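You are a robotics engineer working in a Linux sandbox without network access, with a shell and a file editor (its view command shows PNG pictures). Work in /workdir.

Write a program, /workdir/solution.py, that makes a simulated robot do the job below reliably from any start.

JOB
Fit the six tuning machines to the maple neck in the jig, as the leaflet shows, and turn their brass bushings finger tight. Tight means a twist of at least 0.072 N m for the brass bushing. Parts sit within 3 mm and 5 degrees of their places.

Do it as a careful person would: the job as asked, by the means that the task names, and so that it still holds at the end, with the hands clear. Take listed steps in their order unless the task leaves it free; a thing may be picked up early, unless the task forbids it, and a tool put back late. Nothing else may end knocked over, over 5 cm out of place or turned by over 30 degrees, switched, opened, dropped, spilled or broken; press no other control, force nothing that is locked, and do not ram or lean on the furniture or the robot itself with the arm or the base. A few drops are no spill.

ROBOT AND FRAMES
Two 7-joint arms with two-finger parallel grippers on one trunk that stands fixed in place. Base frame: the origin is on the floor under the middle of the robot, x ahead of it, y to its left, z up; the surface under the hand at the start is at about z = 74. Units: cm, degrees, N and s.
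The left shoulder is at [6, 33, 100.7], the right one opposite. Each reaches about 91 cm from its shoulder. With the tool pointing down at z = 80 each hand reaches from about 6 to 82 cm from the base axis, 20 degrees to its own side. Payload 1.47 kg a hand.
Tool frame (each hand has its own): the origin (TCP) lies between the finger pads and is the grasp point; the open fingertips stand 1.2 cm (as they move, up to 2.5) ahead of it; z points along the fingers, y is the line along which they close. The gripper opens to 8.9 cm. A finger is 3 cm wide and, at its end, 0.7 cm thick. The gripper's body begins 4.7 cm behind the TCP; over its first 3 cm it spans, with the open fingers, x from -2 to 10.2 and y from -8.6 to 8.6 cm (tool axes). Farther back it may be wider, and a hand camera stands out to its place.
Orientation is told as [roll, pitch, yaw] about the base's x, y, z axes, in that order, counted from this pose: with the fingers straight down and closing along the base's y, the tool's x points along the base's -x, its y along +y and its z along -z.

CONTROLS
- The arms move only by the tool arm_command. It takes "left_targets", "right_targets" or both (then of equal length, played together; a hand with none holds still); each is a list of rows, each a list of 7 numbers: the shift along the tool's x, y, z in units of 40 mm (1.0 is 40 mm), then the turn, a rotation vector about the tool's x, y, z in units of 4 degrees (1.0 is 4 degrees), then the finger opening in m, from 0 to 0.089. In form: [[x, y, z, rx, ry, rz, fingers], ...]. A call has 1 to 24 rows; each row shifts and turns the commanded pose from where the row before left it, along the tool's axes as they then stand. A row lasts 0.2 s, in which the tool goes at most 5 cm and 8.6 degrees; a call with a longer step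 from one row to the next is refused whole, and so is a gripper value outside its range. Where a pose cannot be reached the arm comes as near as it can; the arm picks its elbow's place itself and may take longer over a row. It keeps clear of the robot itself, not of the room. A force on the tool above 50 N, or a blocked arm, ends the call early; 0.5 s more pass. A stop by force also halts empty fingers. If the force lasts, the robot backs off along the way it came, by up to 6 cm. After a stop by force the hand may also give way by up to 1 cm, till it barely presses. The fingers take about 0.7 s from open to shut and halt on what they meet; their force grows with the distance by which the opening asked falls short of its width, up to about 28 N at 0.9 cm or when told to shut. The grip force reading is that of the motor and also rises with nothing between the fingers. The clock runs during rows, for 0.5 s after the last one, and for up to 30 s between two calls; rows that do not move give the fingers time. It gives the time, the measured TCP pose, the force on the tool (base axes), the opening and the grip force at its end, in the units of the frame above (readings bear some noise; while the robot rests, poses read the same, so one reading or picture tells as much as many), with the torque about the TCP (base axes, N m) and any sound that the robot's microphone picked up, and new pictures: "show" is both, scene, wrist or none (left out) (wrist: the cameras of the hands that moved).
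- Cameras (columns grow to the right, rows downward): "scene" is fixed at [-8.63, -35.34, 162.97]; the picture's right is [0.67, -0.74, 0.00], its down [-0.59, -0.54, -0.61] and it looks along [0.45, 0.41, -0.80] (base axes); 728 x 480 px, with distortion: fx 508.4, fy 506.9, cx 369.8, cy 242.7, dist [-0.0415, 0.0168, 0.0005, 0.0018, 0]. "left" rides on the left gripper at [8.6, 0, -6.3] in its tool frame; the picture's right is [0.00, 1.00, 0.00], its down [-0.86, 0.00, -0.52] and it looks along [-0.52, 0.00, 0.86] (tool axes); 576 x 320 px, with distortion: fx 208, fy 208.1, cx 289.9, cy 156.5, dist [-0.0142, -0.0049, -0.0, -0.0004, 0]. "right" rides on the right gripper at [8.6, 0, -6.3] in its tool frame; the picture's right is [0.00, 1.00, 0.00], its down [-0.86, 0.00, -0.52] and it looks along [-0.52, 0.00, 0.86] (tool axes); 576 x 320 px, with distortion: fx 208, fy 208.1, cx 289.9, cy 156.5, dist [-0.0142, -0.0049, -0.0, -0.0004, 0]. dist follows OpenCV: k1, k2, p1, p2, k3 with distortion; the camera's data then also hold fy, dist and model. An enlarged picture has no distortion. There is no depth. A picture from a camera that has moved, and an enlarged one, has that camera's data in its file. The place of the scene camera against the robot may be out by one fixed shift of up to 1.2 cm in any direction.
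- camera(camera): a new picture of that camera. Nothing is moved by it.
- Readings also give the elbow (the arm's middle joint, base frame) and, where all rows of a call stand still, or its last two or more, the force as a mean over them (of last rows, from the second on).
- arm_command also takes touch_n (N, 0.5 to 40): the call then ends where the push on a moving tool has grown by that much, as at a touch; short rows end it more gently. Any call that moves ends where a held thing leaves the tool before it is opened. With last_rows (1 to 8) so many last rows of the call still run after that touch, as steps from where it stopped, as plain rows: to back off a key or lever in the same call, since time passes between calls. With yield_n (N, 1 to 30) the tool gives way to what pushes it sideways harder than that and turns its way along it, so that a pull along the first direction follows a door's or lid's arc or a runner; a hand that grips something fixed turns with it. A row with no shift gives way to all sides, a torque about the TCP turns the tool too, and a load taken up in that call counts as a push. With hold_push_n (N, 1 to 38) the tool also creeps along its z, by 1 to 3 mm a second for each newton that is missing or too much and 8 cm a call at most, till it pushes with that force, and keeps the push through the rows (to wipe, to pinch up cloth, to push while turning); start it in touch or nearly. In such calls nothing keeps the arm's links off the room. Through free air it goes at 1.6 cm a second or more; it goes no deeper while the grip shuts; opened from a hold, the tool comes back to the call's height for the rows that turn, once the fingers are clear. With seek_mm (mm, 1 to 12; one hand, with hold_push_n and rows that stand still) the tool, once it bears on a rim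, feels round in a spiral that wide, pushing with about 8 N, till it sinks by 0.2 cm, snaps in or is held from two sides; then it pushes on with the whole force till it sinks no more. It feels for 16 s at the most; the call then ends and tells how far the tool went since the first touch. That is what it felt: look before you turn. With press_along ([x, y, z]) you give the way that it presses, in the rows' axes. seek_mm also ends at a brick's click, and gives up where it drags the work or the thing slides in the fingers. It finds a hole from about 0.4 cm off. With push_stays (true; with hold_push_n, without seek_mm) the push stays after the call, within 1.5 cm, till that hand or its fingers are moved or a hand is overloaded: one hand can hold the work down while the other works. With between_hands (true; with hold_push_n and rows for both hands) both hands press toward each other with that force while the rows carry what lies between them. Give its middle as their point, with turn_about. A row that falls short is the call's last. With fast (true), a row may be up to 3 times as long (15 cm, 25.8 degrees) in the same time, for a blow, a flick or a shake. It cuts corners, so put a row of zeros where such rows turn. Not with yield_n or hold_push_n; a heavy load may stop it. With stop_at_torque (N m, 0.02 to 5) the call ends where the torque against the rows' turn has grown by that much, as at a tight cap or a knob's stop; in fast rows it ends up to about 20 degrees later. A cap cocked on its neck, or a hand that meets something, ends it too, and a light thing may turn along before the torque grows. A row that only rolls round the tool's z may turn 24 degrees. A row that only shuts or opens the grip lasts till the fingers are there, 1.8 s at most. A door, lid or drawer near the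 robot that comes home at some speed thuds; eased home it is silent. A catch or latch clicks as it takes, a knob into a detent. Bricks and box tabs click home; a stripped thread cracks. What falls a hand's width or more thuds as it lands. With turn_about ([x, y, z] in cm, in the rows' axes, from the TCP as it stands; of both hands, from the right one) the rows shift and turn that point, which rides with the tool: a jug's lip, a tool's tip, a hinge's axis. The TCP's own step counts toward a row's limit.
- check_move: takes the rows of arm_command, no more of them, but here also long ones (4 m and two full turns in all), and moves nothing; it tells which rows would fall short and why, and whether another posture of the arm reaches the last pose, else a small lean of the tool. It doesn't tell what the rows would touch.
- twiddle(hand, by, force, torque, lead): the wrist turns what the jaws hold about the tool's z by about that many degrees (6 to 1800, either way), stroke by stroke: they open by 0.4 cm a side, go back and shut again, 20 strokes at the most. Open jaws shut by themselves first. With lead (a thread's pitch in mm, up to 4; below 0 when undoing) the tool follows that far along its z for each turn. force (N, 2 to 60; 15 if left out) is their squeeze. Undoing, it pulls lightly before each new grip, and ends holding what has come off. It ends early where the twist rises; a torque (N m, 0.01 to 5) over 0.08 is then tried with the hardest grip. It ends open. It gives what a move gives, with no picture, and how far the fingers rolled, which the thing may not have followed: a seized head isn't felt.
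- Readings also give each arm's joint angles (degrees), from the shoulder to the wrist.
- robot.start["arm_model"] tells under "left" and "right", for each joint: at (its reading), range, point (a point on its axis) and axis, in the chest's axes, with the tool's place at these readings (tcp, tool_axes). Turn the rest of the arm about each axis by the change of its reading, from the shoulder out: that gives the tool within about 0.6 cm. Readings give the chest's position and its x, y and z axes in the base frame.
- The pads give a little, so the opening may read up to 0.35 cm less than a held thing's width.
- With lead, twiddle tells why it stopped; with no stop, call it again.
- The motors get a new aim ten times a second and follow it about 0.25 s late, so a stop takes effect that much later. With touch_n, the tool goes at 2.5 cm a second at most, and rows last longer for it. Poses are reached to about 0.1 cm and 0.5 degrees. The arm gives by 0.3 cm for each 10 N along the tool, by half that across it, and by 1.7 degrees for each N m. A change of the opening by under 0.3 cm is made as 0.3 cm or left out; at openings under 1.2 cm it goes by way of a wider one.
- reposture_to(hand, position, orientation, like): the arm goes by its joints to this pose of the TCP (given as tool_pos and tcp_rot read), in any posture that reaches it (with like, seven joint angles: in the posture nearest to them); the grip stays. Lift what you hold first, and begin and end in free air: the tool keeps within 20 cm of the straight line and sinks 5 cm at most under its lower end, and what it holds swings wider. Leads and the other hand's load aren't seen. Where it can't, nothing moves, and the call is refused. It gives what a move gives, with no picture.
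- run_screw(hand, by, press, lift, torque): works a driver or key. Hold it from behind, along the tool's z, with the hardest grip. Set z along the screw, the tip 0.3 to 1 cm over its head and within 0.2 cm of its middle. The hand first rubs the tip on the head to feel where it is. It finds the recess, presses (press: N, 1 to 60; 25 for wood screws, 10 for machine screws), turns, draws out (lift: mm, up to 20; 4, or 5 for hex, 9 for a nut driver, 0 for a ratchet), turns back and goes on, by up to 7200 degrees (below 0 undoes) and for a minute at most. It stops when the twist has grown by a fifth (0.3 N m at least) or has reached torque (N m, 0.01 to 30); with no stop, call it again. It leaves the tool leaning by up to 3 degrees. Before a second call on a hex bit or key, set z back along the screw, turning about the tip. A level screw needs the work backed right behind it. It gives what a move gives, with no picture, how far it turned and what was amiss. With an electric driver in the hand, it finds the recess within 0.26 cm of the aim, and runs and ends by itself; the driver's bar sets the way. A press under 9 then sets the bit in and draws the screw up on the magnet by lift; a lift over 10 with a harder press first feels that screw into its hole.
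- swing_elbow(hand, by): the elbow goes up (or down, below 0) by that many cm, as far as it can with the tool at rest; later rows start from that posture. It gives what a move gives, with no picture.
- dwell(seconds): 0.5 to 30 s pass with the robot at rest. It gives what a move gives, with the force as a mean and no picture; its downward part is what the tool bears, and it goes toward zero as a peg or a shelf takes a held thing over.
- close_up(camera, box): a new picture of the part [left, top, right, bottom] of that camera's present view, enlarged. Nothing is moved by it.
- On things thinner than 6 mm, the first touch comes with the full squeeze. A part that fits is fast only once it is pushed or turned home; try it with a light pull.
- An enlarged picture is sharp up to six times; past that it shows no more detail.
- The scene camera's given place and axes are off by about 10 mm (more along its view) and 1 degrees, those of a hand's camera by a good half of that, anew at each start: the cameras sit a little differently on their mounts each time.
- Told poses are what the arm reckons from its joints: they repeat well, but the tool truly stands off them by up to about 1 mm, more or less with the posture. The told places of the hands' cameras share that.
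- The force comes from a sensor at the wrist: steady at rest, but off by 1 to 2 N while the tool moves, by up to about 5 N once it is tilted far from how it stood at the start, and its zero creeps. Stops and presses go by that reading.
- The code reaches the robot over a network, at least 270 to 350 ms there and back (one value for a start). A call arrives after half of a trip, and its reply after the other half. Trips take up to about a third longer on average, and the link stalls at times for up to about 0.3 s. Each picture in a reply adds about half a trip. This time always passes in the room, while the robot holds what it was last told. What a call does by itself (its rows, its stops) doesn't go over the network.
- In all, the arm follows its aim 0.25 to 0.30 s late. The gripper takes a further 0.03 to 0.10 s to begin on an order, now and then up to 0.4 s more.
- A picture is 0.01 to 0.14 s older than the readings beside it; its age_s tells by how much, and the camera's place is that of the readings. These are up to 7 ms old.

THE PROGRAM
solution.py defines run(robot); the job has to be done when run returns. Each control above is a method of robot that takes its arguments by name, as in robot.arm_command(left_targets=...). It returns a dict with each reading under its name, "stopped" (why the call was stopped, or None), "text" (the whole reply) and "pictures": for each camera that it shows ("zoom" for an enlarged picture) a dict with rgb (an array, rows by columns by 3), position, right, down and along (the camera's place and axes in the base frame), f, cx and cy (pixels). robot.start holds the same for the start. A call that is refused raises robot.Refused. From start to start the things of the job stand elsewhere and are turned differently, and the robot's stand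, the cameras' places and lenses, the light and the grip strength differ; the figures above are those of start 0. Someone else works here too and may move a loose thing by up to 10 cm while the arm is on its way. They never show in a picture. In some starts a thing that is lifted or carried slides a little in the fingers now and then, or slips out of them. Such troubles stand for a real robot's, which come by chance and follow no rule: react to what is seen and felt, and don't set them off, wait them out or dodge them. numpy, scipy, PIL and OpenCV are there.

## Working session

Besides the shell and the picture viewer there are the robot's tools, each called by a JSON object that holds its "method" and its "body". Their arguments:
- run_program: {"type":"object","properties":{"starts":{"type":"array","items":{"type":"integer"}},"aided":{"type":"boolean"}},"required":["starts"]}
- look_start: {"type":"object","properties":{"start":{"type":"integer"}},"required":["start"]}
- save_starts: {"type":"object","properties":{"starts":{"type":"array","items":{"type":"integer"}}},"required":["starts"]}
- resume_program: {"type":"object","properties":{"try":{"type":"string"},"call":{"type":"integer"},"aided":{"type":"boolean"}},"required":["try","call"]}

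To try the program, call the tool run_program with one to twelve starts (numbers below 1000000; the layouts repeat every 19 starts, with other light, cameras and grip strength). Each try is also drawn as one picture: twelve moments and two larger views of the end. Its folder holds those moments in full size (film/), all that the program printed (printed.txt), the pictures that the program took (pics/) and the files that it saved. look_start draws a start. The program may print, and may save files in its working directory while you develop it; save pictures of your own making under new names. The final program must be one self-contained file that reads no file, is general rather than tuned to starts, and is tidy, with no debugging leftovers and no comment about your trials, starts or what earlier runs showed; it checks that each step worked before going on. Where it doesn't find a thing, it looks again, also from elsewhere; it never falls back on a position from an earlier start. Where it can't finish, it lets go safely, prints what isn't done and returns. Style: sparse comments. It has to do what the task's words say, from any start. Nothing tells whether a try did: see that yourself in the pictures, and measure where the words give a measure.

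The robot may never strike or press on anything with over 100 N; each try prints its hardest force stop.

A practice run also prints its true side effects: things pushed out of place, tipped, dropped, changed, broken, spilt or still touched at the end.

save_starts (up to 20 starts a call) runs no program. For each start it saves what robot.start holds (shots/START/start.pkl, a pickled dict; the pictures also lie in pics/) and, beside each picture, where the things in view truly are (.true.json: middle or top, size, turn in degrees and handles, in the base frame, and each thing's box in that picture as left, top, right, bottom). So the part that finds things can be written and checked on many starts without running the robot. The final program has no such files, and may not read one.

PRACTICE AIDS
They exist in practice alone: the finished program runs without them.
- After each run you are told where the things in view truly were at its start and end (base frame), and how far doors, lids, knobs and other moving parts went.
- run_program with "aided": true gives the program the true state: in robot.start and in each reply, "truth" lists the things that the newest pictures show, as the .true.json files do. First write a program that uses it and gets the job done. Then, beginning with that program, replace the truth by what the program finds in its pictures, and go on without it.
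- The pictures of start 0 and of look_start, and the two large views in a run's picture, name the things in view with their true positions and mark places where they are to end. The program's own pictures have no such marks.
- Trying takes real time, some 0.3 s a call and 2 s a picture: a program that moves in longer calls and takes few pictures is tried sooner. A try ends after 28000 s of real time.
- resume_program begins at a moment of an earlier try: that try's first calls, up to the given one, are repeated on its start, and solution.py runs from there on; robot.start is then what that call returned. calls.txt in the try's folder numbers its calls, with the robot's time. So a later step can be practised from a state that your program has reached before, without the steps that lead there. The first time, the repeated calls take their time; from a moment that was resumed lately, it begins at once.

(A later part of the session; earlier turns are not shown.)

```bash
cd /workdir && cat src/k_handle.py
```

```text
# ---------------------------------------------------------------- picking up and setting down

ALONG = (0, -0.5, 0.5, -0.95, 0.95)


def above(T, floor):
    """Whether the corners of the fingertips stay clear of that level."""
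    return carry(T, [(-1.5, 0, TIP), (1.5, 0, TIP)])[:, 2].min() > floor + 0.1


def fitting_holds(part, floor):
    """(cost, tool pose) of holds on an upright part that leave it in the camera's view."""
    if part.kind is Tuner:
        return [(abs(wrap(yaw, 180)) / 3 + abs(pitch), part.pose @ held_at(Tuner.handle, yaw, pitch, 0, 0.8))
                for yaw, pitch in grid(np.arange(-195, 16, 15), (0, 15, -15, 30, -25, 40))]
    # On the peg board the fingertips keep above the pegs, and take the hexagon instead of the flange.
    among_pegs = abs(part.pose[2, 3] - floor - PEG_BOARD) < 0.4
    return [(cost + 40 * abs(along), part.pose @ held_at(Bushing.handle, yaw, 0, along, depth))
            for cost, step, depth in ((90 * among_pegs, 7.5, 0.5), (30, 60, -0.13))
            for yaw, along in grid(np.arange(0, 360, step), ALONG)]


def outcome(kind, pose):
    """A cost for letting a part go like that: for the tilt that it comes to rest at, and for toppling there."""
    rest = min(angle for angle in kind.tilts if angle > tilt(pose) - kind.recovery)
    return 2 * rest + abs(tilt(pose) - rest) / 2


def landing(kind, grip, floor):
    """The level tool pose that sets a held part down as upright and as gently as the fingers allow."""
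    poses = [tool_pose((0, 0, 0), 0, pitch) for pitch in range(-34, 57, 2)]
    poses = [shift(0, 0, floor - foot(kind.shape, T @ grip)) @ T for T in poses]
    return min((T for T in poses if above(T, floor)), default=None,
               key=lambda T: outcome(kind, T @ grip) + 10 * carry(T @ grip, kind.middle)[2])


def righting_holds(part):
    """(cost, tool pose) of holds for setting a part down elsewhere; the more upright, the cheaper."""
    kind, lean, floor = part.kind, bearing(part.pose[:3, 2]), foot(part.kind.shape, part.pose)
    level = min(tilt(part.pose), 180 - tilt(part.pose)) < 6
    holds = []
    for (height, depth), yaw, pitch, along in itertools.product(
            kind.bites, (lean, lean + 180), (*range(-30, 41, 10), 48, 55), ALONG + (-1.25, 1.25)):
        handle = carry(part.pose, height * UP)
        T = held_at(handle, yaw, pitch, along, depth)
        grip = inv(T) @ part.pose
        down = landing(kind, grip, 0) if above(T, floor) else None
        if down is not None:
            cost = outcome(kind, down @ grip) + abs(pitch) / 8 + 6 * along ** 4 - 12 * depth
            holds += [(cost, held_at(handle, yaw + extra, pitch, along, depth))
                      for extra in (np.arange(0, 180, 15) if level else [0])]
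    if kind is Bushing:
        others = grid(np.arange(0, 360, 10), (0, -20, 20, 35, 52), ALONG + (-1.25, 1.25), (0.35, 0.55))
    elif abs(tilt(part.pose) - 90) < 35:
        others = grid((lean - 90, lean + 90), (0, -15, 15, 30), ALONG, (0, 0.4))
    else:
        others = []
    holds += [(500 + 40 * abs(along) + abs(pitch) - 30 * depth, held_at(part.anchor, yaw, pitch, along, depth))
              for yaw, pitch, along, depth in others]
    return [(cost, T) for cost, T in holds if above(T, floor)]


class Handler(Scout):
    """Picks parts up, and sets them down where they can be taken properly."""

    def best_hold(self, part, holds, least, other_arm, serves):
        """The arm and the tool pose of the cheapest hold that has room around it and serves its purpose."""
        own = [part.solids[k] for k in (0, 1, 3)] if part.kind is Tuner else []
        solids = [solid for solid in self.room.solids(part) if solid.distance(part.middle) < 35] + own
        poses = np.array([T for _, T in holds]).reshape(-1, 4, 4)
        costs = np.array([cost for cost, _ in holds]) + sum(
            200 * ((poses[:, :3, 1] @ T[:3, 1]) * (poses[:, :3, 2] @ T[:3, 2])) ** 12 for T in part.failed_holds)
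        options = []
        for rank, arm in enumerate(self.arms_for(part.middle)):
            clear = arm.leeway(poses, part.kind.opening, self.room.table())
            rooms = arm.leeway(poses, part.kind.opening, solids)
            options += [(cost + other_arm * rank + 150 * max(0.5 - room, 0) + arm.strain(T), arm, T)
                        for cost, T, room, height in zip(costs, poses, rooms, clear) if room > least and height > 0.2]
        return next(((arm, T) for _, arm, T in sorted(options, key=lambda option: option[0])[:150]
                     if serves(arm, inv(T) @ part.pose)), None)

    def pick(self, part, arm, T):
        kind, hold = part.kind, inv(part.pose) @ T
        arm.opening = kind.opening
        self.use(arm).travel(shift(0, 0, 3) @ T)
        view, screens = arm.snap(part.middle, 12), self.room.screens(part.anchor)
        if not any(solid.hides(part.anchor, spot(view.camera)) for solid in screens):
            pose, share = best_fit([view], kind.marks, nearby(part.pose, view), [0.3, 0.3, 0.003, 0.01, 0.01, 2],
                                   [0.3, 0.2, 0.1, 0.06], kind.middle, screens=screens)
            if share < 0.6:
                raise Trouble(f"a {kind.name} has moved")
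            part.put(pose)
        T = part.pose @ hold
        arm.move(shift(0, 0, 2.3) @ T)
        part.failed_holds.append(T)
        if arm.feel(T, 8, 0.5):
            raise Trouble(f"the fingers met something over a {kind.name}")
        arm.grasp(part, T)
        part.failed_holds.clear()
        arm.rise(4.2)

    def gauge(self, arm, view):
        """Measure how the held part sits in the fingers; a large change is a slide along them."""
        kind, tool = arm.held.kind, view.tool
        expected = tool @ arm.grip
        pose, share = best_fit([view], kind.marks, nearby(expected, view), [0.2, 0.1, 0.004, 0.3, 1.0, 4],
                               [0.25, 0.15, 0.1, 0.06], kind.middle, axes=tool)
        if share < 0.6 or norm(carry(pose, kind.middle) - carry(expected, kind.middle)) > 0.22:
            for drop in (0.2, 0.6, 1.0):
                other, better = fit([view], kind.marks, shift(0, 0, -drop) @ expected, [0.1, 0.1, 0.5, 0.5, 8, 8],
                                    [0.5, 0.3, 0.2, 0.1, 0.06], kind.middle, axes=tool)
                if better > share - 0.02:
                    pose, share = other, better
        if share < 0.45:
            raise Trouble(f"the {kind.name} does not sit in the fingers as it should")
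        arm.grip = inv(tool) @ pose

    def insert(self, arm, goal, rim, force, radius):
        """Lower the held part past a rim that high over the goal, or near it; returns whether it went in."""
        spots = [shift(radius * heading(60 * k)) @ yawed(2.5 * (-1) ** k) for k in range(6 if radius else 0)]
        for offset in [np.eye(4)] + spots:
            T = goal @ offset @ inv(arm.grip)
            arm.move(shift(0, 0, rim + 0.3) @ T, step=1.0)
            arm.feel(shift(0, 0, -0.35) @ T, force, 0.15)
            if (inv(goal) @ arm.pose @ arm.grip)[2, 3] < 0.42 * rim:
                return True
        return False

    def free_place(self, arm, part, grip):
        """A tool pose that sets the part on bare table; one that will still lie must be easy to take again."""
        room, kind = self.room, part.kind
        down = landing(kind, grip, arm.jig[2, 3])
        if down is None:
            return None
        down = shift(-carry(down @ grip, kind.middle) * (1, 1, 0)) @ down
        pose, turns = down @ grip, [yawed(angle) for angle in range(40, 321, 10)]
        again = held_at(carry(pose, kind.handle), bearing(pose[:3, 2]) + 180, 0, -1.5)
        again = down if tilt(pose) < kind.recovery else again
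        solids, base, places = room.solids(part), shift(arm.shoulder * (1, 1, 0)), []
        for out in map(shift, range(32, 65, 3)):
            reached = np.array([T for T in turns if all(arm.reaches(base @ out @ T @ P, 0.8) for P in (down, again))])
            places += [(base @ yawed(angle) @ out, reached) for angle in range(-80, 81, 4) if len(reached)]
        wish = carry(room.jig, (-3, -18, 0))
        for place, reached in sorted(places, key=lambda option: norm((spot(option[0]) - wish)[:2])):
            point = carry(place, (0, 0, TABLE + 0.5))
            if room.inside(point) > 7 and all(solid.distance(point) > 4.5 for solid in solids):
                rooms = [arm.leeway(place @ reached @ P, kind.opening, solids + room.table()) for P in (down, again)]
                free = place @ reached[np.min(rooms, 0) > 0.2]
                if len(free):
                    return min(free, key=lambda T: arm.strain(T @ down) + arm.strain(T @ again)) @ down
        return None

    def set_down(self, arm):
        """Put a held part on a free place, or else back where it came from."""
        part = arm.held
        T = part.home @ inv(arm.grip) if part.kind is Neck else self.free_place(arm, part, arm.grip)
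        T = arm.origin if T is None else T
        self.use(arm).travel(shift(0, 0, 3 if part.kind is Neck else 2) @ T)
        self.let_go(arm, T)

    def let_go(self, arm, T):
        depth, force = (0.6, 8) if arm.held.kind is Neck else (0.25, 3)
        opening = arm.held.kind.opening
        arm.feel(shift(0, 0, -depth) @ T, force, 0.2)
        arm.release(opening)
        arm.rise(4)

    def rearrange(self, part):
        """Set a part down again, more upright or easier to get at; failing that, one of its neighbours."""
        for other in sorted(self.room.loose(), key=lambda other: norm(other.middle - part.middle)):
            if other is part or norm(other.middle - part.middle) < 7 and self.inspect(other):
                hold = self.best_hold(other, righting_holds(other), 0.05, 250,
                                      lambda arm, grip: self.free_place(arm, other, grip) is not None)
                if hold:
                    self.pick(other, *hold)
                    return self.set_down(hold[0])
        part.failures += 2
        raise Trouble(f"a {part.kind.name} cannot be got at")

    def fetch(self, kind, goals):
        """Pick up a part in a hold that also serves at one of the goals; returns the arm."""
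        part = self.next_part(kind)
        part.failures += 1
        for _ in range(6):
            self.confirm(part)
            solids = self.room.solids(part)
            hold = tilt(part.pose) < 25 and self.best_hold(
                part, fitting_holds(part, self.room.jig[2, 3]), 0.2, 25,
                lambda arm, grip: arm.fits(goals @ inv(grip), kind.opening, solids))
            if hold:
                self.pick(part, *hold)
                return hold[0]
            self.rearrange(part)
        raise Trouble(f"a {kind.name} would not stand upright")

    def recover(self, arm):
        """Lift a hand and set down what it still holds."""
        part = arm.held
        if part and not arm.holds_on():
            arm.release(part.kind.opening)
            if part.kind is Neck:
                part.put(self.room.lowered(NECK, part.pose))
            else:
                self.forget(part)
        if arm.held:
            arm.glide(arm.lifted(arm.pose, max(arm.pose[2, 3] + 3, TABLE + 11.5)), step=1.0)
            self.set_down(arm)
        elif arm.pose[2, 3] < TABLE + 11:
            arm.fingers(max(arm.opening, arm.read("grip_width"), Bushing.opening))
            arm.glide(raised(arm.pose, TABLE + 11.5), step=1.0)

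    def unload(self, arm):
        """As a last resort, put the held thing straight down, if the table is under it."""
        pose = self.room.lowered(arm.held.kind.shape, arm.pose @ arm.grip)
        if self.room.inside(carry(pose, np.vstack(arm.held.kind.shape))).min() > 0:
            self.let_go(arm, pose @ inv(arm.grip))
```

```bash
cd /workdir && cat src/g_parts.py
```

```text
# ---------------------------------------------------------------- the small parts

def resting(shape, down):
    """The pose of a thing that lies on a level plane with that side of it down."""
    T = swing(unit(np.array(down, float)) + (1e-6, 0, 0), -UP)
    return shift(0, 0, -foot(shape, T)) @ T


def foot(shape, T):
    return carry(T, np.vstack(shape))[:, 2].min()


def outline_marks(shape, index, eye, kind, spacing):
    """Marks on the outline of one of a thing's solids, where the others leave it free."""
    marks = marks_on(silhouette(shape[index], eye), kind, spacing)
    for other in shape[:index] + shape[index + 1:]:
        marks = marks[~covered(marks[:, :3], other, eye)]
    return marks


class Tuner:
    name = "tuning machine"
    shape = [KEY] + CHROME
    anchor, middle, handle = KEY.mean(0), np.array([0.2, 1.3, 1.2]), np.array([0, 0, 2.95])
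    radius, seed_size, step, spins = 4.0, (0.42, 1.2, 5.5), 10, (0,)
    opening, widths = 1.8, (0.4, 1.0)
    bites, tilts, recovery = ((2.95, 0.62), (2.95, 0.82), (2.2, 0.6)), (0, 90, 135, 180), 36
    sides = [(1, 0, 0), (-1, 0, 0), (0, -1, 0), (0, -1, 0.25), (1, -0.2, 0.27), (-1, 0.15, 0.27), (0, 0.8, 0.8)]
    rests = [np.eye(4)] + [resting([KEY] + CHROME, side) for side in sides]
    leanings = [resting([KEY] + CHROME, heading(137.5 * k) * np.sqrt(1 - z * z) + z * UP)
                for k, z in enumerate(np.linspace(-0.98, 0.9, 64))]

    @staticmethod
    def signal(view):
        """High where the picture is not red like the table, dark like the jig or yellow like wood and brass."""
        tints, light = tint(view), blur(view.rgb[..., 1], 0.8) + 8
        return (np.clip(tints[..., 0], 0, 0.5) * np.clip(2 * light / np.percentile(light, 30) - 2, 0, 1)
                * np.clip((0.16 - tints[..., 1]) / 0.08, 0, 1)).astype(np.float32)

    @staticmethod
    def seeds(view):
        tints, light = tint(view), blur(view.rgb[..., 1], 1.0)
        table = np.median(light[like_table(tints)]) if like_table(tints).any() else 60
        return (tints[..., 0] > 0.3) & (tints[..., 1] < 0.095) & (light > 1.1 * table)

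    @staticmethod
    def paint(T):
        """Chrome shows the table on its sides."""
        case, post, stem = (carry(T, solid) for solid in CHROME)
        top = case[case[:, 2] > case[:, 2].max() - 0.6]
        return [(case, 0.2), (stem, 0.7), (top, 0.9), (carry(T, KEY), 1.0), (post, 0.9 - 0.45 * T[2, 2] ** 2)]

    @staticmethod
    def marks(eye):
        marks = [outline_marks(Tuner.shape, 0, eye, LIGHT_INSIDE, 0.16)]
        if eye[2] > POST_TOP + 3:
            face = marks_on(at_height(CASE, 1.2), ANY_EDGE, 0.25, 0.08)
            marks += [face[~covered(face[:, :3], CHROME[1], eye, 0.15)],
                      marks_on(ring(0.205, POST_TOP), ANY_EDGE, 0.08)]
        else:
            marks += [outline_marks(Tuner.shape, k, eye, ANY_EDGE, 0.25) for k in (1, 2)]
        return np.vstack(marks)


class Bushing:
    name = "bushing"
    shape = BRASS
    anchor = middle = handle = np.array([0, 0, 0.92])
    radius, seed_size, step, spins = 1.5, (0.3, 0.7, 3.8), 45, (0, 20, 40)
    opening, widths = 2.3, (0.7, 1.85)
    bites, tilts, recovery = ((0.92, 0.35), (0.92, 0.7)), (0, 71, 109, 180), 16
    rests = [resting(BRASS, side) for side in ((0, 0, -1), (0, 0, 1), (0, -1, -0.35), (0, -1, 0.35))]
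    leanings = [resting(BRASS, (0, -1, z)) for z in (-3, -1.3, -0.7, 0, 0.7, 1.3, 3)]

    @staticmethod
    def signal(view):
        return np.clip(tint(view)[..., 1], 0.2, 0.7)

    @staticmethod
    def seeds(view):
        return ndimage.binary_fill_holes(tint(view)[..., 1] > 0.47)

    @staticmethod
    def paint(T):
        return [(carry(T, solid), 1.0) for solid in BRASS]

    @staticmethod
    def marks(eye):
        marks = [outline_marks(BRASS, k, eye, YELLOW_INSIDE, 0.09) for k in range(3)]
        rise = unit(eye)[2]
        if abs(rise) > 0.35:
            marks.append(marks_on(ring(0.31, BUSHING_TOP if rise > 0 else 0), ANY_EDGE, 0.08))
            marks.append(marks_on(HEXAGON if rise > 0 else ring(0.43, 0), ANY_EDGE, 0.12, 0.06 if rise > 0 else 0))
        return np.vstack(marks)


SURE, INSPECTED = 0.72, 2.0


class Part:
    """A thing at a known pose; score says how surely it was seen, place is the number of its post once it is fitted."""

    def __init__(self, kind, pose, score=0.0):
        self.kind, self.score, self.home, self.place = kind, score, pose, None
        self.failures, self.failed_holds = 0, []
        self.put(pose)

    def put(self, pose):
        self.pose, self.solids = pose, solids_of(self.kind.shape, pose)
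        self.anchor, self.middle = carry(pose, self.kind.anchor), carry(pose, self.kind.middle)


def sightings(view, kind, known=()):
    """Directions from the camera to the patches that may be such a part, other than the known ones."""
    core, least, most = kind.seed_size
    eye = spot(view.camera)
    scale = view.picture["f"] / (eye[2] - TABLE - 1) * abs(view.camera[2, 2])
    disc = cv2.getStructuringElement(cv2.MORPH_ELLIPSE, (int(core * scale) * 2 + 1,) * 2)
    _, _, stats, middles = cv2.connectedComponentsWithStats(
        cv2.morphologyEx(kind.seeds(view).astype(np.uint8), cv2.MORPH_OPEN, disc))
    rays = []
    for area, middle in zip(stats[1:, 4], middles[1:]):
        ray = view.ray(middle)
        point = level_point(eye, ray, TABLE + 1)
        size = area / view.scale(point) ** 2 * (ray @ view.camera[:3, 2])
        if (ray[2] < -0.3 and least < size < most and view.shows(point, 0.5)
                and not any(part.solids[0].hides(point, eye, 0.4) for part in known)):
            rays.append(ray)
    return rays


def level_point(eye, ray, z):
    return eye + ray * (z - eye[2]) / ray[2]


def matches(view, kind, turns, point, reach, known):
    """For each attitude of a part near the point: its best correlation with the view, and the ray to its middle."""
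    eye, cell = spot(view.camera), kind.radius / 24
    distance, look = norm(eye - point), swing(UP, unit(eye - point))
    stamp, chart = (Chart(shift(point) @ look, (-size, size + 1e-6), (-size, size + 1e-6), cell)
                    for size in (kind.radius, kind.radius + reach))
    laid = view.sample(chart.points, blur(kind.signal(view), 0.4 * cell * view.scale(point)))
    seen = view.shows(chart.points, 0.2).astype(np.float32)
    for solid in (solid for part in known for solid in part.solids):
        seen[solid.hides(2 * chart.points - eye, eye, 0.05)] = 0
    within = norm(chart.local, axis=-1) <= reach
    scores, rays = [], []
    for T in turns:
        pattern = np.zeros(stamp.shape, np.float32)
        for solid, tone in kind.paint(T):
            local = (solid - carry(T, kind.middle)) @ look[:3, :3]
            flat = (local[:, :2] * distance / (distance - local[:, 2:])).astype(np.float32)
            stamp.fill(cv2.convexHull(flat)[:, 0], tone, pattern)
        area = (cv2.dilate(pattern, np.ones((9, 9))) > 0).astype(np.float32)
        score = within * correlation(laid, seen, blur(pattern, 0.7), area)
        scores.append(score.max())
        rays.append(unit(chart.points[np.unravel_index(score.argmax(), score.shape)] - eye))
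    return np.array(scores), np.array(rays)


def spun(rests, step):
    return [yawed(angle) @ rest for rest in rests for angle in range(0, 360, step)]


def spot_parts(view, kind, room, dropped=False):
    """Parts that a view shows: standing on the table, or, if one has dropped, lying in any way on anything."""
    eye, parts = spot(view.camera), []
    known = room.fitted(kind) + (room.loose(kind, SURE) if dropped else [])
    beds = solids_of(JIG, room.jig) + room.neck.solids
    screens = room.furniture() + room.neck.solids + [solid for part in room.fitted() for solid in part.solids]
    turns = spun(kind.rests[:None if dropped else 1], kind.step)
    for ray in sightings(view, kind, known):
        floors = room.jig[2, 3] + np.arange(9 if dropped else 0, -0.01, -0.1)
        points = level_point(eye, ray, floors[:, None] + kind.anchor[2])
        borne = np.min([solid.distance(points - kind.anchor[2] * UP) for solid in beds], 0) < 0
        first = borne.argmax() if borne.any() else -1
        if room.inside(points[first]) > 0.5 and not any(
                solid.hides(points[first], eye, (0 if dropped else 0.3) - solid.margin) for solid in screens):
            scores, rays = matches(view, kind, turns, points[first], 0.65 * kind.radius, known)
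            T = turns[scores.argmax()]
            middle = carry(T, kind.middle)
            pose = shift(level_point(eye, rays[scores.argmax()], floors[first] + middle[2]) - middle) @ T
            parts.append(Part(kind, pose, scores.max() * view.shows(carry(pose, np.vstack(kind.shape)), 0.3).mean()))
    kept = []
    for part in sorted(parts, key=lambda part: -part.score):
        if part.score > 0.45 and not any(overlap(part, other) for other in kept):
            kept.append(part)
    return kept


def overlap(a, b):
    return min(solid.distance(p.anchor) for p, q in ((a, b), (b, a)) for solid in q.solids) < 0.9


def crossing(eyes, rays):
    """The point nearest to the rays, and by how much they miss it."""
    across = np.eye(3) - rays[:, :, None] * rays[:, None]
    point = np.linalg.solve(across.sum(0) + 1e-6 * np.eye(3), (across @ eyes[..., None]).sum(0))[:, 0]
    return point, norm(across @ (point - eyes)[..., None], axis=1).max()


def identify(views, kind, point, known):
    """The way a part lies near that point, from two or more views: (pose, how well it fits)."""
    best, eyes = (None, 0.0), np.array([spot(view.camera) for view in views])
    for rests, step, reach, tries, enough in ((kind.rests[:1], kind.step, 1.5, 1, 0.87),
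                                              (kind.rests, kind.step, 3, 6, 0.78), (kind.leanings, 20, 3, 10, 0)):
        turns = spun(rests, step)
        scores, rays = map(np.array, zip(*(matches(view, kind, turns, point, reach, known) for view in views)))
        middles, misses = map(np.array, zip(*(crossing(eyes, pair) for pair in rays.swapaxes(0, 1))))
        for k in np.argsort(0.2 * misses - scores.mean(0))[:tries]:
            T = shift(middles[k] - carry(turns[k], kind.middle)) @ turns[k]
            pose, share = best_fit(views, kind.marks, [T @ yawed(spin) for spin in kind.spins],
                                   [0.5, 0.5, 0.5, 8, 8, 12], [0.35, 0.25, 0.15, 0.1, 0.06], kind.middle)
            if share > best[1] and all(norm(carry(pose, kind.anchor) - part.anchor) > 0.5 for part in known):
                best = (pose, share)
        if best[1] > enough:
            break
    return best


def settled(kind, T, floor):
    """The pose levelled and set on the table or the peg board, where it is near to that."""
    if min(tilt(T), 180 - tilt(T)) < 6:
        pivot = shift(carry(T, kind.middle))
        T = pivot @ swing(T[:3, 2], np.sign(T[2, 2]) * UP) @ inv(pivot) @ T
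    height = foot(kind.shape, T) - floor
    return shift(0, 0, next((level - height for level in (0, PEG_BOARD) if abs(level - height) < 0.45), 0)) @ T


def peg_boards(view, room):
    """Patches of bare wood on the table, as obstacles."""
    near, far, right, left = room.edges
    chart = Chart(room.jig @ shift(0, 0, PEG_BOARD), (near + 0.5, far - 1), (right + 1, left - 1), 0.4)
    tints = view.sample(chart.points, tint(view))
    wood = view.shows(chart.points, 1.0) & (tints[..., 0] > 0.22) & (tints[..., 1] > 0.15)
    for solid in room.furniture() + room.neck.solids:
        wood &= ~solid.hides(chart.points, spot(view.camera), 1.0)
    labels, count = ndimage.label(ndimage.binary_opening(wood, np.ones((7, 7))))
    return [Solid(prism(chart.points[labels == k], room.jig[2, 3] - 1, room.jig[2, 3] + PEG_BOARD - 0.3))
            for k in range(1, count + 1)]
```

```bash
cd /workdir && cat src/l_job.py
```

```text
# ---------------------------------------------------------------- the job

# Heights over the neck's underside: of the posts' ends, and of a bushing where its thread takes.
POST_END, THREAD_START = FLOOR + POST_TOP - BED, 1.15
TWIST = 0.105  # N m: the 0.072 asked for, with a margin for the sensor
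SEARCH_RADII = (0, 0.12, 0.22)


def hole_marks(eye):
    """The rim of a hole with a post in it, in the frame of the neck with its origin under that hole."""
    rim = marks_on(ring(0.524, HEAD_TOP, 30), DARK_INSIDE, 0.06)
    return rim[~covered(rim[:, :3], prism(ring(0.3, 0), HEAD_TOP, POST_END), eye, 0.05)]


def post_marks(eye):
    """The two edges of the chamfer at a post's end, in the same frame."""
    lower = marks_on(ring(0.3, POST_END - 0.2, 24), ANY_EDGE, 0.06)
    return np.vstack([marks_on(ring(0.205, POST_END), ANY_EDGE, 0.05), lower[lower[:, :2] @ unit(eye[:2]) > -0.12]])


class Job(Handler):
    def __init__(self, robot):
        super().__init__(robot)
        self.tight = set()

    def fitted(self, kind, place):
        return next((part for part in self.room.fitted(kind) if part.place == place), None)

    def sight_jig(self, arm, view, slack=0.1):
        things = [part for part in self.room.parts + [self.room.neck] if part is not arm.held]
        near = [solid for part in things if norm(part.anchor - spot(arm.jig)) < 30 for solid in part.solids]
        if arm.held:
            near += solids_of(arm.held.kind.shape, arm.pose @ arm.grip)
        screens = [Solid(solid.corners, 0.12) for solid in near]
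        jig, share = fit([view], jig_marks, arm.jig, [slack, slack, 0.003, 0.01, 0.01, 0.3], [0.2, 0.12, 0.08],
                         screens=screens)
        return jig if share > 0.5 else arm.jig

    # ---- tuning machines

    def fit_tuner(self, place):
        arm = self.fetch(Tuner, self.room.jig @ SEATS[place][None])
        part, seat = arm.held, arm.jig @ SEATS[place]
        arm.travel(shift(0, 0, 5) @ seat @ inv(arm.grip))
        self.gauge(arm, arm.snap(carry(arm.pose @ arm.grip, Tuner.middle), 10))
        arm.move(shift(0, 0, 4.6) @ seat @ inv(arm.grip))
        if arm.feel(shift(0, 0, 1.1) @ seat @ inv(arm.grip), 6, 0.5):
            self.missed = Tuner, spot(seat)
            raise Trouble("the tuning machine met something over its pocket")
        for radius in SEARCH_RADII:
            view = arm.snap(carry(seat, (0, 0.5, 1)), 13)
            self.gauge(arm, view)
            seat = self.sight_jig(arm, view) @ SEATS[place]
            if self.insert(arm, seat, PLATE_TOP - FLOOR, 8, radius):
                break
            arm.rise(0.6)
        else:
            raise Trouble("the tuning machine does not go into its pocket")
        arm.release(Tuner.opening)
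        arm.rise(3.5)
        if not self.seated(arm, arm.snap(part.middle, 13), place):
            part.failures = -2
            raise Trouble("the tuning machine is not down in its pocket")
        part.put(self.room.jig @ SEATS[place])
        part.place = place

    def seated(self, arm, view, place):
        seat = self.sight_jig(arm, view) @ SEATS[place]
        pose, share = best_fit([view], Tuner.marks, nearby(seat, view), [0.2, 0.2, 0.004, 2, 2, 4],
                               [0.25, 0.15, 0.1, 0.06], Tuner.middle)
        corners = np.array([[0, 0, 1.2], [0, 0, POST_TOP], Tuner.anchor])
        return share > 0.5 and norm(carry(pose, corners) - carry(seat, corners), axis=1).max() < 0.28

    def check_tuners(self):
        arm = self.use(self.right)
        arm.opening = 8.0
        view = arm.look(carry(arm.jig, (0, 0, PLATE_TOP)), 18, 90, 0, 20)
        for place in range(len(POSTS)):
            part = self.fitted(Tuner, place)
            if not (self.seated(arm, view, place) or self.seated(arm, arm.look(part.middle, 17, 0, 0, 13), place)):
                part.place, part.failures = None, -2
                raise Trouble("a tuning machine has come out of its pocket")

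    # ---- the neck

    def measure_neck(self, arm):
        """Look at both ends of the neck, which after a slip may lie askew on something."""
        room, neck = self.room, self.room.neck
        views = [arm.look(carry(neck.pose, (0, y, 2)), 23, 75, 10, 30) for y in (1, 45)]
        pose, share = fit(views, Neck.marks, neck.pose, [1, 1, 0.02, 0.02, 0.05, 3], [0.8, 0.5, 0.3, 0.15, 0.1],
                          Neck.middle, screens=room.furniture())
        if share > 0.85 and pose[2, 3] < room.jig[2, 3] + 0.5:
            neck.home = pose
        else:
            starts = [pose] + [neck.pose @ shift(step) for step in grid((0, -1.5, 1.5), (0, -1.5, 1.5), (0, 2))]
            pose, share = best_fit(views, Neck.marks, starts, [1.5, 1.5, 2, 4, 6, 4],
                                   [1.5, 1.0, 0.7, 0.5, 0.3, 0.15, 0.1], Neck.middle, axes=neck.pose)
        if share < 0.65:
            self.locate_neck()
            raise Trouble("the neck has moved")
        neck.put(pose)

    def pick_neck(self):
        room, arm = self.room, self.use(self.left)
        self.measure_neck(arm)
        neck, pose, goal = room.neck, room.neck.pose, arm.jig @ shift(0, 0, BED)
        self.take_in(arm.look(neck.middle, 25, 90, 8, 30))
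        holds = [tool_pose((0, BALANCE + y, z), 90) for z, y in sorted(
            grid((2.9, 3.3, 3.6), (0, -1, 1, -2, 2)), key=lambda o: 3 * o[0] + abs(o[1]))]
        hold = next((hold for hold in holds if arm.fits([pose @ hold], Neck.opening, room.solids(neck))
                     and arm.reaches(goal @ hold)), None)
        if hold is None:
            part = min(room.parts, key=lambda part: norm(part.middle - neck.middle))
            self.confirm(part)
            self.rearrange(part)
            raise Trouble(f"a {part.kind.name} was in the way of the fingers")
        arm.opening = Neck.opening
        arm.travel(shift(0, 0, 9) @ pose @ hold)
        pose, share = fit([arm.snap()], Neck.marks, pose, [0.3, 0.02, 0.02, 0.02, 0.02, 0.5], [0.5, 0.3, 0.15],
                          Neck.middle, axes=pose)
        if share < 0.6:
            raise Trouble("the neck has moved")
        neck.put(pose)
        arm.move(shift(0, 0, 3) @ pose @ hold)
        if arm.feel(pose @ hold, 8, 0.5):
            raise Trouble("the fingers met something beside the neck")
        arm.grasp(neck, pose @ hold)
        arm.rise(2)

    def sight_neck(self, watcher):
        """The held neck's pose, from the holder's view of its board and the watcher's view of its head."""
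        arm, neck = self.left, self.room.neck
        neck.put(arm.pose @ arm.grip)
        head = watcher.snap(carry(self.room.jig, (0, 0, 7)), 24)
        head.told = arm.jig @ inv(self.sight_jig(watcher, head)) @ head.told
        views = [head, arm.snap(carry(neck.pose, (0, BALANCE, BOARD_TOP)), 14)]
        slack = [0.3, 0.5, 0.5, 2, 0.5, 1]
        pose, share = fit(views, Neck.marks, neck.pose, slack, [0.5, 0.3, 0.15, 0.1], Neck.middle)
        if share < 0.7:
            sags = [shift(Neck.middle) @ turn(angle, 0, 0) @ shift(-Neck.middle) for angle in (0, 5, -5, 10, -10)]
            pose, share = best_fit(views, Neck.marks, [pose, *(neck.pose @ sags)], slack,
                                   [1.5, 1.0, 0.7, 0.5, 0.3, 0.15, 0.1], Neck.middle)
        if share < 0.6:
            raise Trouble("the neck cannot be made out over the jig")
        arm.grip = inv(arm.pose) @ pose

    def lay_neck(self):
        arm, watcher, room = self.left, self.right, self.room
        if carry(inv(room.jig) @ room.neck.pose, NECK[0])[:, 2].min() > 1:
            self.pick_neck()
            self.set_down(arm)
        self.check_tuners()
        self.pick_neck()
        neck, bed = room.neck, arm.jig @ shift(0, 0, BED)
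        arm.travel(shift(0, 0, 7) @ bed @ inv(arm.grip))
        neck.put(arm.pose @ arm.grip)
        watcher.opening = 8.0
        watcher.look(carry(room.jig, (0, 1, 7)), 20, 90, 12, 24)
        self.sight_neck(watcher)
        arm.move(shift(0, 0, 4.6) @ bed @ inv(arm.grip))
        self.sight_neck(watcher)
        if arm.feel(shift(0, 0, 3.0) @ bed @ inv(arm.grip), 8, 0.25):
            raise Trouble("the neck met something on its way down")
        self.sight_neck(watcher)
        arm.move(shift(0, 0, 3.0) @ bed @ inv(arm.grip))
        for force, gap in ((9, 0.45), (16, 1.0)):
            arm.feel(shift(0, 0, -0.5) @ bed @ inv(arm.grip), force, 0.2)
            if carry(inv(bed) @ arm.pose @ arm.grip, Neck.middle)[2] < BOARD_TOP + gap:
                break
        else:
            arm.rise(3)
            raise Trouble("the neck does not go down over the posts")
        arm.release(Neck.opening + 0.6)
        arm.rise(8)
        view = watcher.snap(carry(room.jig, (0, 0, 5)), 24)
        bed = self.sight_jig(watcher, view) @ shift(0, 0, BED)
        posts = [Solid(carry(part.pose, CHROME[1]), 0.05) for part in room.fitted(Tuner)]
        pose, share = fit([view], Neck.marks, bed, [0.3, 0.3, 0.5, 1, 1, 1], [0.4, 0.25, 0.15, 0.1], screens=posts)
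        if share < 0.5 or norm(spot(inv(bed) @ pose)) > 0.3:
            neck.put(pose)
            raise Trouble("the neck does not lie in the jig")
        neck.put(room.jig @ inv(bed @ shift(0, 0, -BED)) @ pose)
        neck.place = 0

    # ---- bushings

    def fit_bushing(self, place):
        self.tighten(self.fitted(Bushing, place) or self.start_bushing(place))
        self.tight.add(place)

    def start_bushing(self, place):
        """Slide a bushing over a post, down to the thread."""
        hole, spins = shift(*POSTS[place], BED), np.array([yawed(angle) for angle in range(0, 360, 15)])
        arm = self.fetch(Bushing, self.room.jig @ hole @ shift(0, 0, THREAD_START + 0.4) @ spins)
        part, post = arm.held, arm.jig @ hole
        poses = post @ shift(0, 0, THREAD_START + 0.4) @ spins @ inv(arm.grip)
        rooms = arm.leeway(poses, Bushing.opening, self.room.solids(part))
        spin = spins[np.argmax([min(room, 0.4) - abs(arm.wrist(T) - arm.wrist(arm.aim)) / 1000
                                for room, T in zip(rooms, poses)])]

        for radius in SEARCH_RADII:
            arm.travel(post @ shift(0, 0, POST_END + 1.6) @ spin @ inv(arm.grip))
            view = arm.snap(carry(post, (0, 0, POST_END)), 8)
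            self.gauge(arm, view)
            post = self.sight_post(arm, view, post)
            if self.insert(arm, post @ shift(0, 0, THREAD_START) @ spin, POST_END - THREAD_START, 4, radius):
                break
            arm.rise(1.6)
        else:
            raise Trouble("the bushing does not go over the post")
        arm.release(Bushing.opening)
        part.put(post @ shift(0, 0, THREAD_START) @ spin)
        part.place = place
        arm.rise(3)
        return part

    def sight_post(self, arm, view, post):
        screens = solids_of(BRASS, arm.pose @ arm.grip, 0.05)
        slack = [0.2, 0.2, 0.003, 0.01, 0.01, 0.1]
        hole, share = fit([view], hole_marks, post, slack, [0.2, 0.12, 0.07], screens=screens)
        starts = [shift(x, y) @ (hole if share > 0.5 else post) for x, y in grid(*[(0, -0.1, 0.1)] * 2)]
        end, share = best_fit([view], post_marks, starts, slack, [0.07, 0.05, 0.04], screens=screens)
        return end if share > 0.6 else starts[0]

    def sight_bushing(self, arm, part):
        """Look at a bushing on its post; returns how far its flange is above the neck, if it is there."""
        view = arm.snap(part.middle, 8)
        head = arm.jig[2, 3] + BED + HEAD_TOP
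        post = solids_of(CHROME[1:2], shift(part.pose[0, 3], part.pose[1, 3], arm.jig[2, 3] + FLOOR))[0]

        def marks(eye):
            rows = Bushing.marks(eye)
            return rows[(rows[:, 2] > 0.83) & ~post.hides(carry(part.pose, rows[:, :3]), spot(view.camera), 0.03)]

        starts = [raised(part.pose, head + gap - FLANGE_FOOT) @ yawed(spin)
                  for gap, spin in grid((0, 0.3, 0.6, 1.0), Bushing.spins)]
        pose, share = best_fit([view], marks, starts, [0.02, 0.02, 0.5, 0.5, 0.5, 15], [0.25, 0.15, 0.1, 0.06],
                               Bushing.middle)
        if share < 0.6:
            return None
        part.put(pose)
        return pose[2, 3] + FLANGE_FOOT - head

    def sweep(self, arm, axis):
        """The longest run of tool yaws, from high to low, through which the hand can roll about a post."""
        yaws = bearing(axis - arm.shoulder) + 180 + np.arange(135, -136, -15)
        free = arm.leeway([held_at(axis, yaw) for yaw in yaws], Bushing.opening, self.room.furniture()) > 0.3
        labels, _ = ndimage.label(free)
        return yaws[free & (labels == np.bincount(labels, free).argmax())]

    def tighten(self, part):
        """Run a bushing down by its hexagon, stroke by stroke, and twist it tight."""
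        arms = [arm for arm in self.arms if len(self.sweep(arm, part.middle)) > 9]
        if not arms:
            raise Stuck("no hand can turn a bushing there")
        arm = min(arms, key=lambda arm: norm(spot(arm.pose) - part.middle))
        yaws, (x, y, _) = self.sweep(arm, part.middle), spot(part.pose)
        head = arm.jig[2, 3] + BED + HEAD_TOP

        def yaw():
            return yaws.mean() + wrap(tool_angles(arm.aim)[0] - yaws.mean())

        arm.opening = Bushing.opening
        for side in (np.clip(yaw(), yaws[-1], yaws[0]), yaws[1], yaws[-2]):
            self.use(arm).travel(held_at((x, y, head + 3.2), side))
            gap = self.sight_bushing(arm, part)
            if gap is not None:
                break
        else:
            self.forget(part)
            raise Trouble("the bushing is not on its post")
        head, corner = arm.touch(held_at((x, y, head), side), 0.5), bearing(part.pose[:3, 0])
        arm.rise(0.5)

        def regrip(start):
            T = held_at((x, y, head + gap + FLANGE_TOP - FLANGE_FOOT + 0.06), start)
            if arm.roll(Bushing.opening, yaw() - start, then=[T]):
                raise Trouble("the open fingers met something beside the bushing")

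        for _ in range(4500 // int(np.ptp(yaws) - 60)):
            start = yaws[0] - (yaws[0] - corner) % 60
            regrip(start)
            stopped = arm.roll(0.6, start - yaws[-1] - 25, stop_at_torque=0.07)
            gap, width = max(gap - PITCH * (start - yaw()) / 360, 0), arm.read("grip_width")
            if not FLATS - 0.15 < width < FLATS + 0.25:
                gap += 0.08 * np.sign(width - FLATS)
            elif stopped and gap < 0.3:
                regrip(yaw() + 60 * (yaw() < yaws[-1] + 80))
                if arm.twist(TWIST):
                    break
            corner = yaw()
        else:
            raise Trouble("the bushing does not come tight")
        arm.release(Bushing.opening)
        part.put(shift(x, y, head - FLANGE_FOOT) @ yawed(yaw()))
        arm.rise(3)
        gap = self.sight_bushing(arm, part)
        if gap is None or gap > 0.25:
            raise Trouble("the bushing is not down on the neck")

    def to_do(self):
        """The steps that are left, in the leaflet's order: (name, method, arguments)."""
        places = range(len(POSTS))
        steps = [] if self.ready else [("finding the things", self.get_bearings)]
        steps += [(f"tuning machine {k + 1}", self.fit_tuner, k) for k in places if not self.fitted(Tuner, k)]
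        steps += [] if self.ready and self.room.neck.place is not None else [("the neck", self.lay_neck)]
        return steps + [(f"bushing {k + 1}", self.fit_bushing, k) for k in places if k not in self.tight]

    def attempt(self, step, *arguments):
        try:
            self.find_missed()
            step(*arguments)
        except (Trouble, self.robot.Refused) as trouble:
            print(f"{trouble}; trying again")
            for arm in self.arms:
                for remedy in (self.recover, self.recover, self.recover, self.unload):
                    with contextlib.suppress(Trouble, self.robot.Refused):
                        remedy(arm)
                    if not arm.held:
                        break
                else:
                    raise Stuck(f"there is no safe place for the {arm.held.kind.name}")


def run(robot):
    job, tries = Job(robot), collections.Counter()
    try:
        while job.to_do():
            name, *step = job.to_do()[0]
            tries[name] += 1
            if tries[name] > 10:
                raise Stuck(f"{name} failed again and again")
            job.attempt(*step)
    except Stuck as reason:
        print(f"{reason}; not done: {', '.join(step[0] for step in job.to_do())}")
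    for arm in (job.right, job.left):
        with contextlib.suppress(Trouble, robot.Refused):
            arm.travel(arm.rest_pose(32, 26, 80 * arm.side))
```

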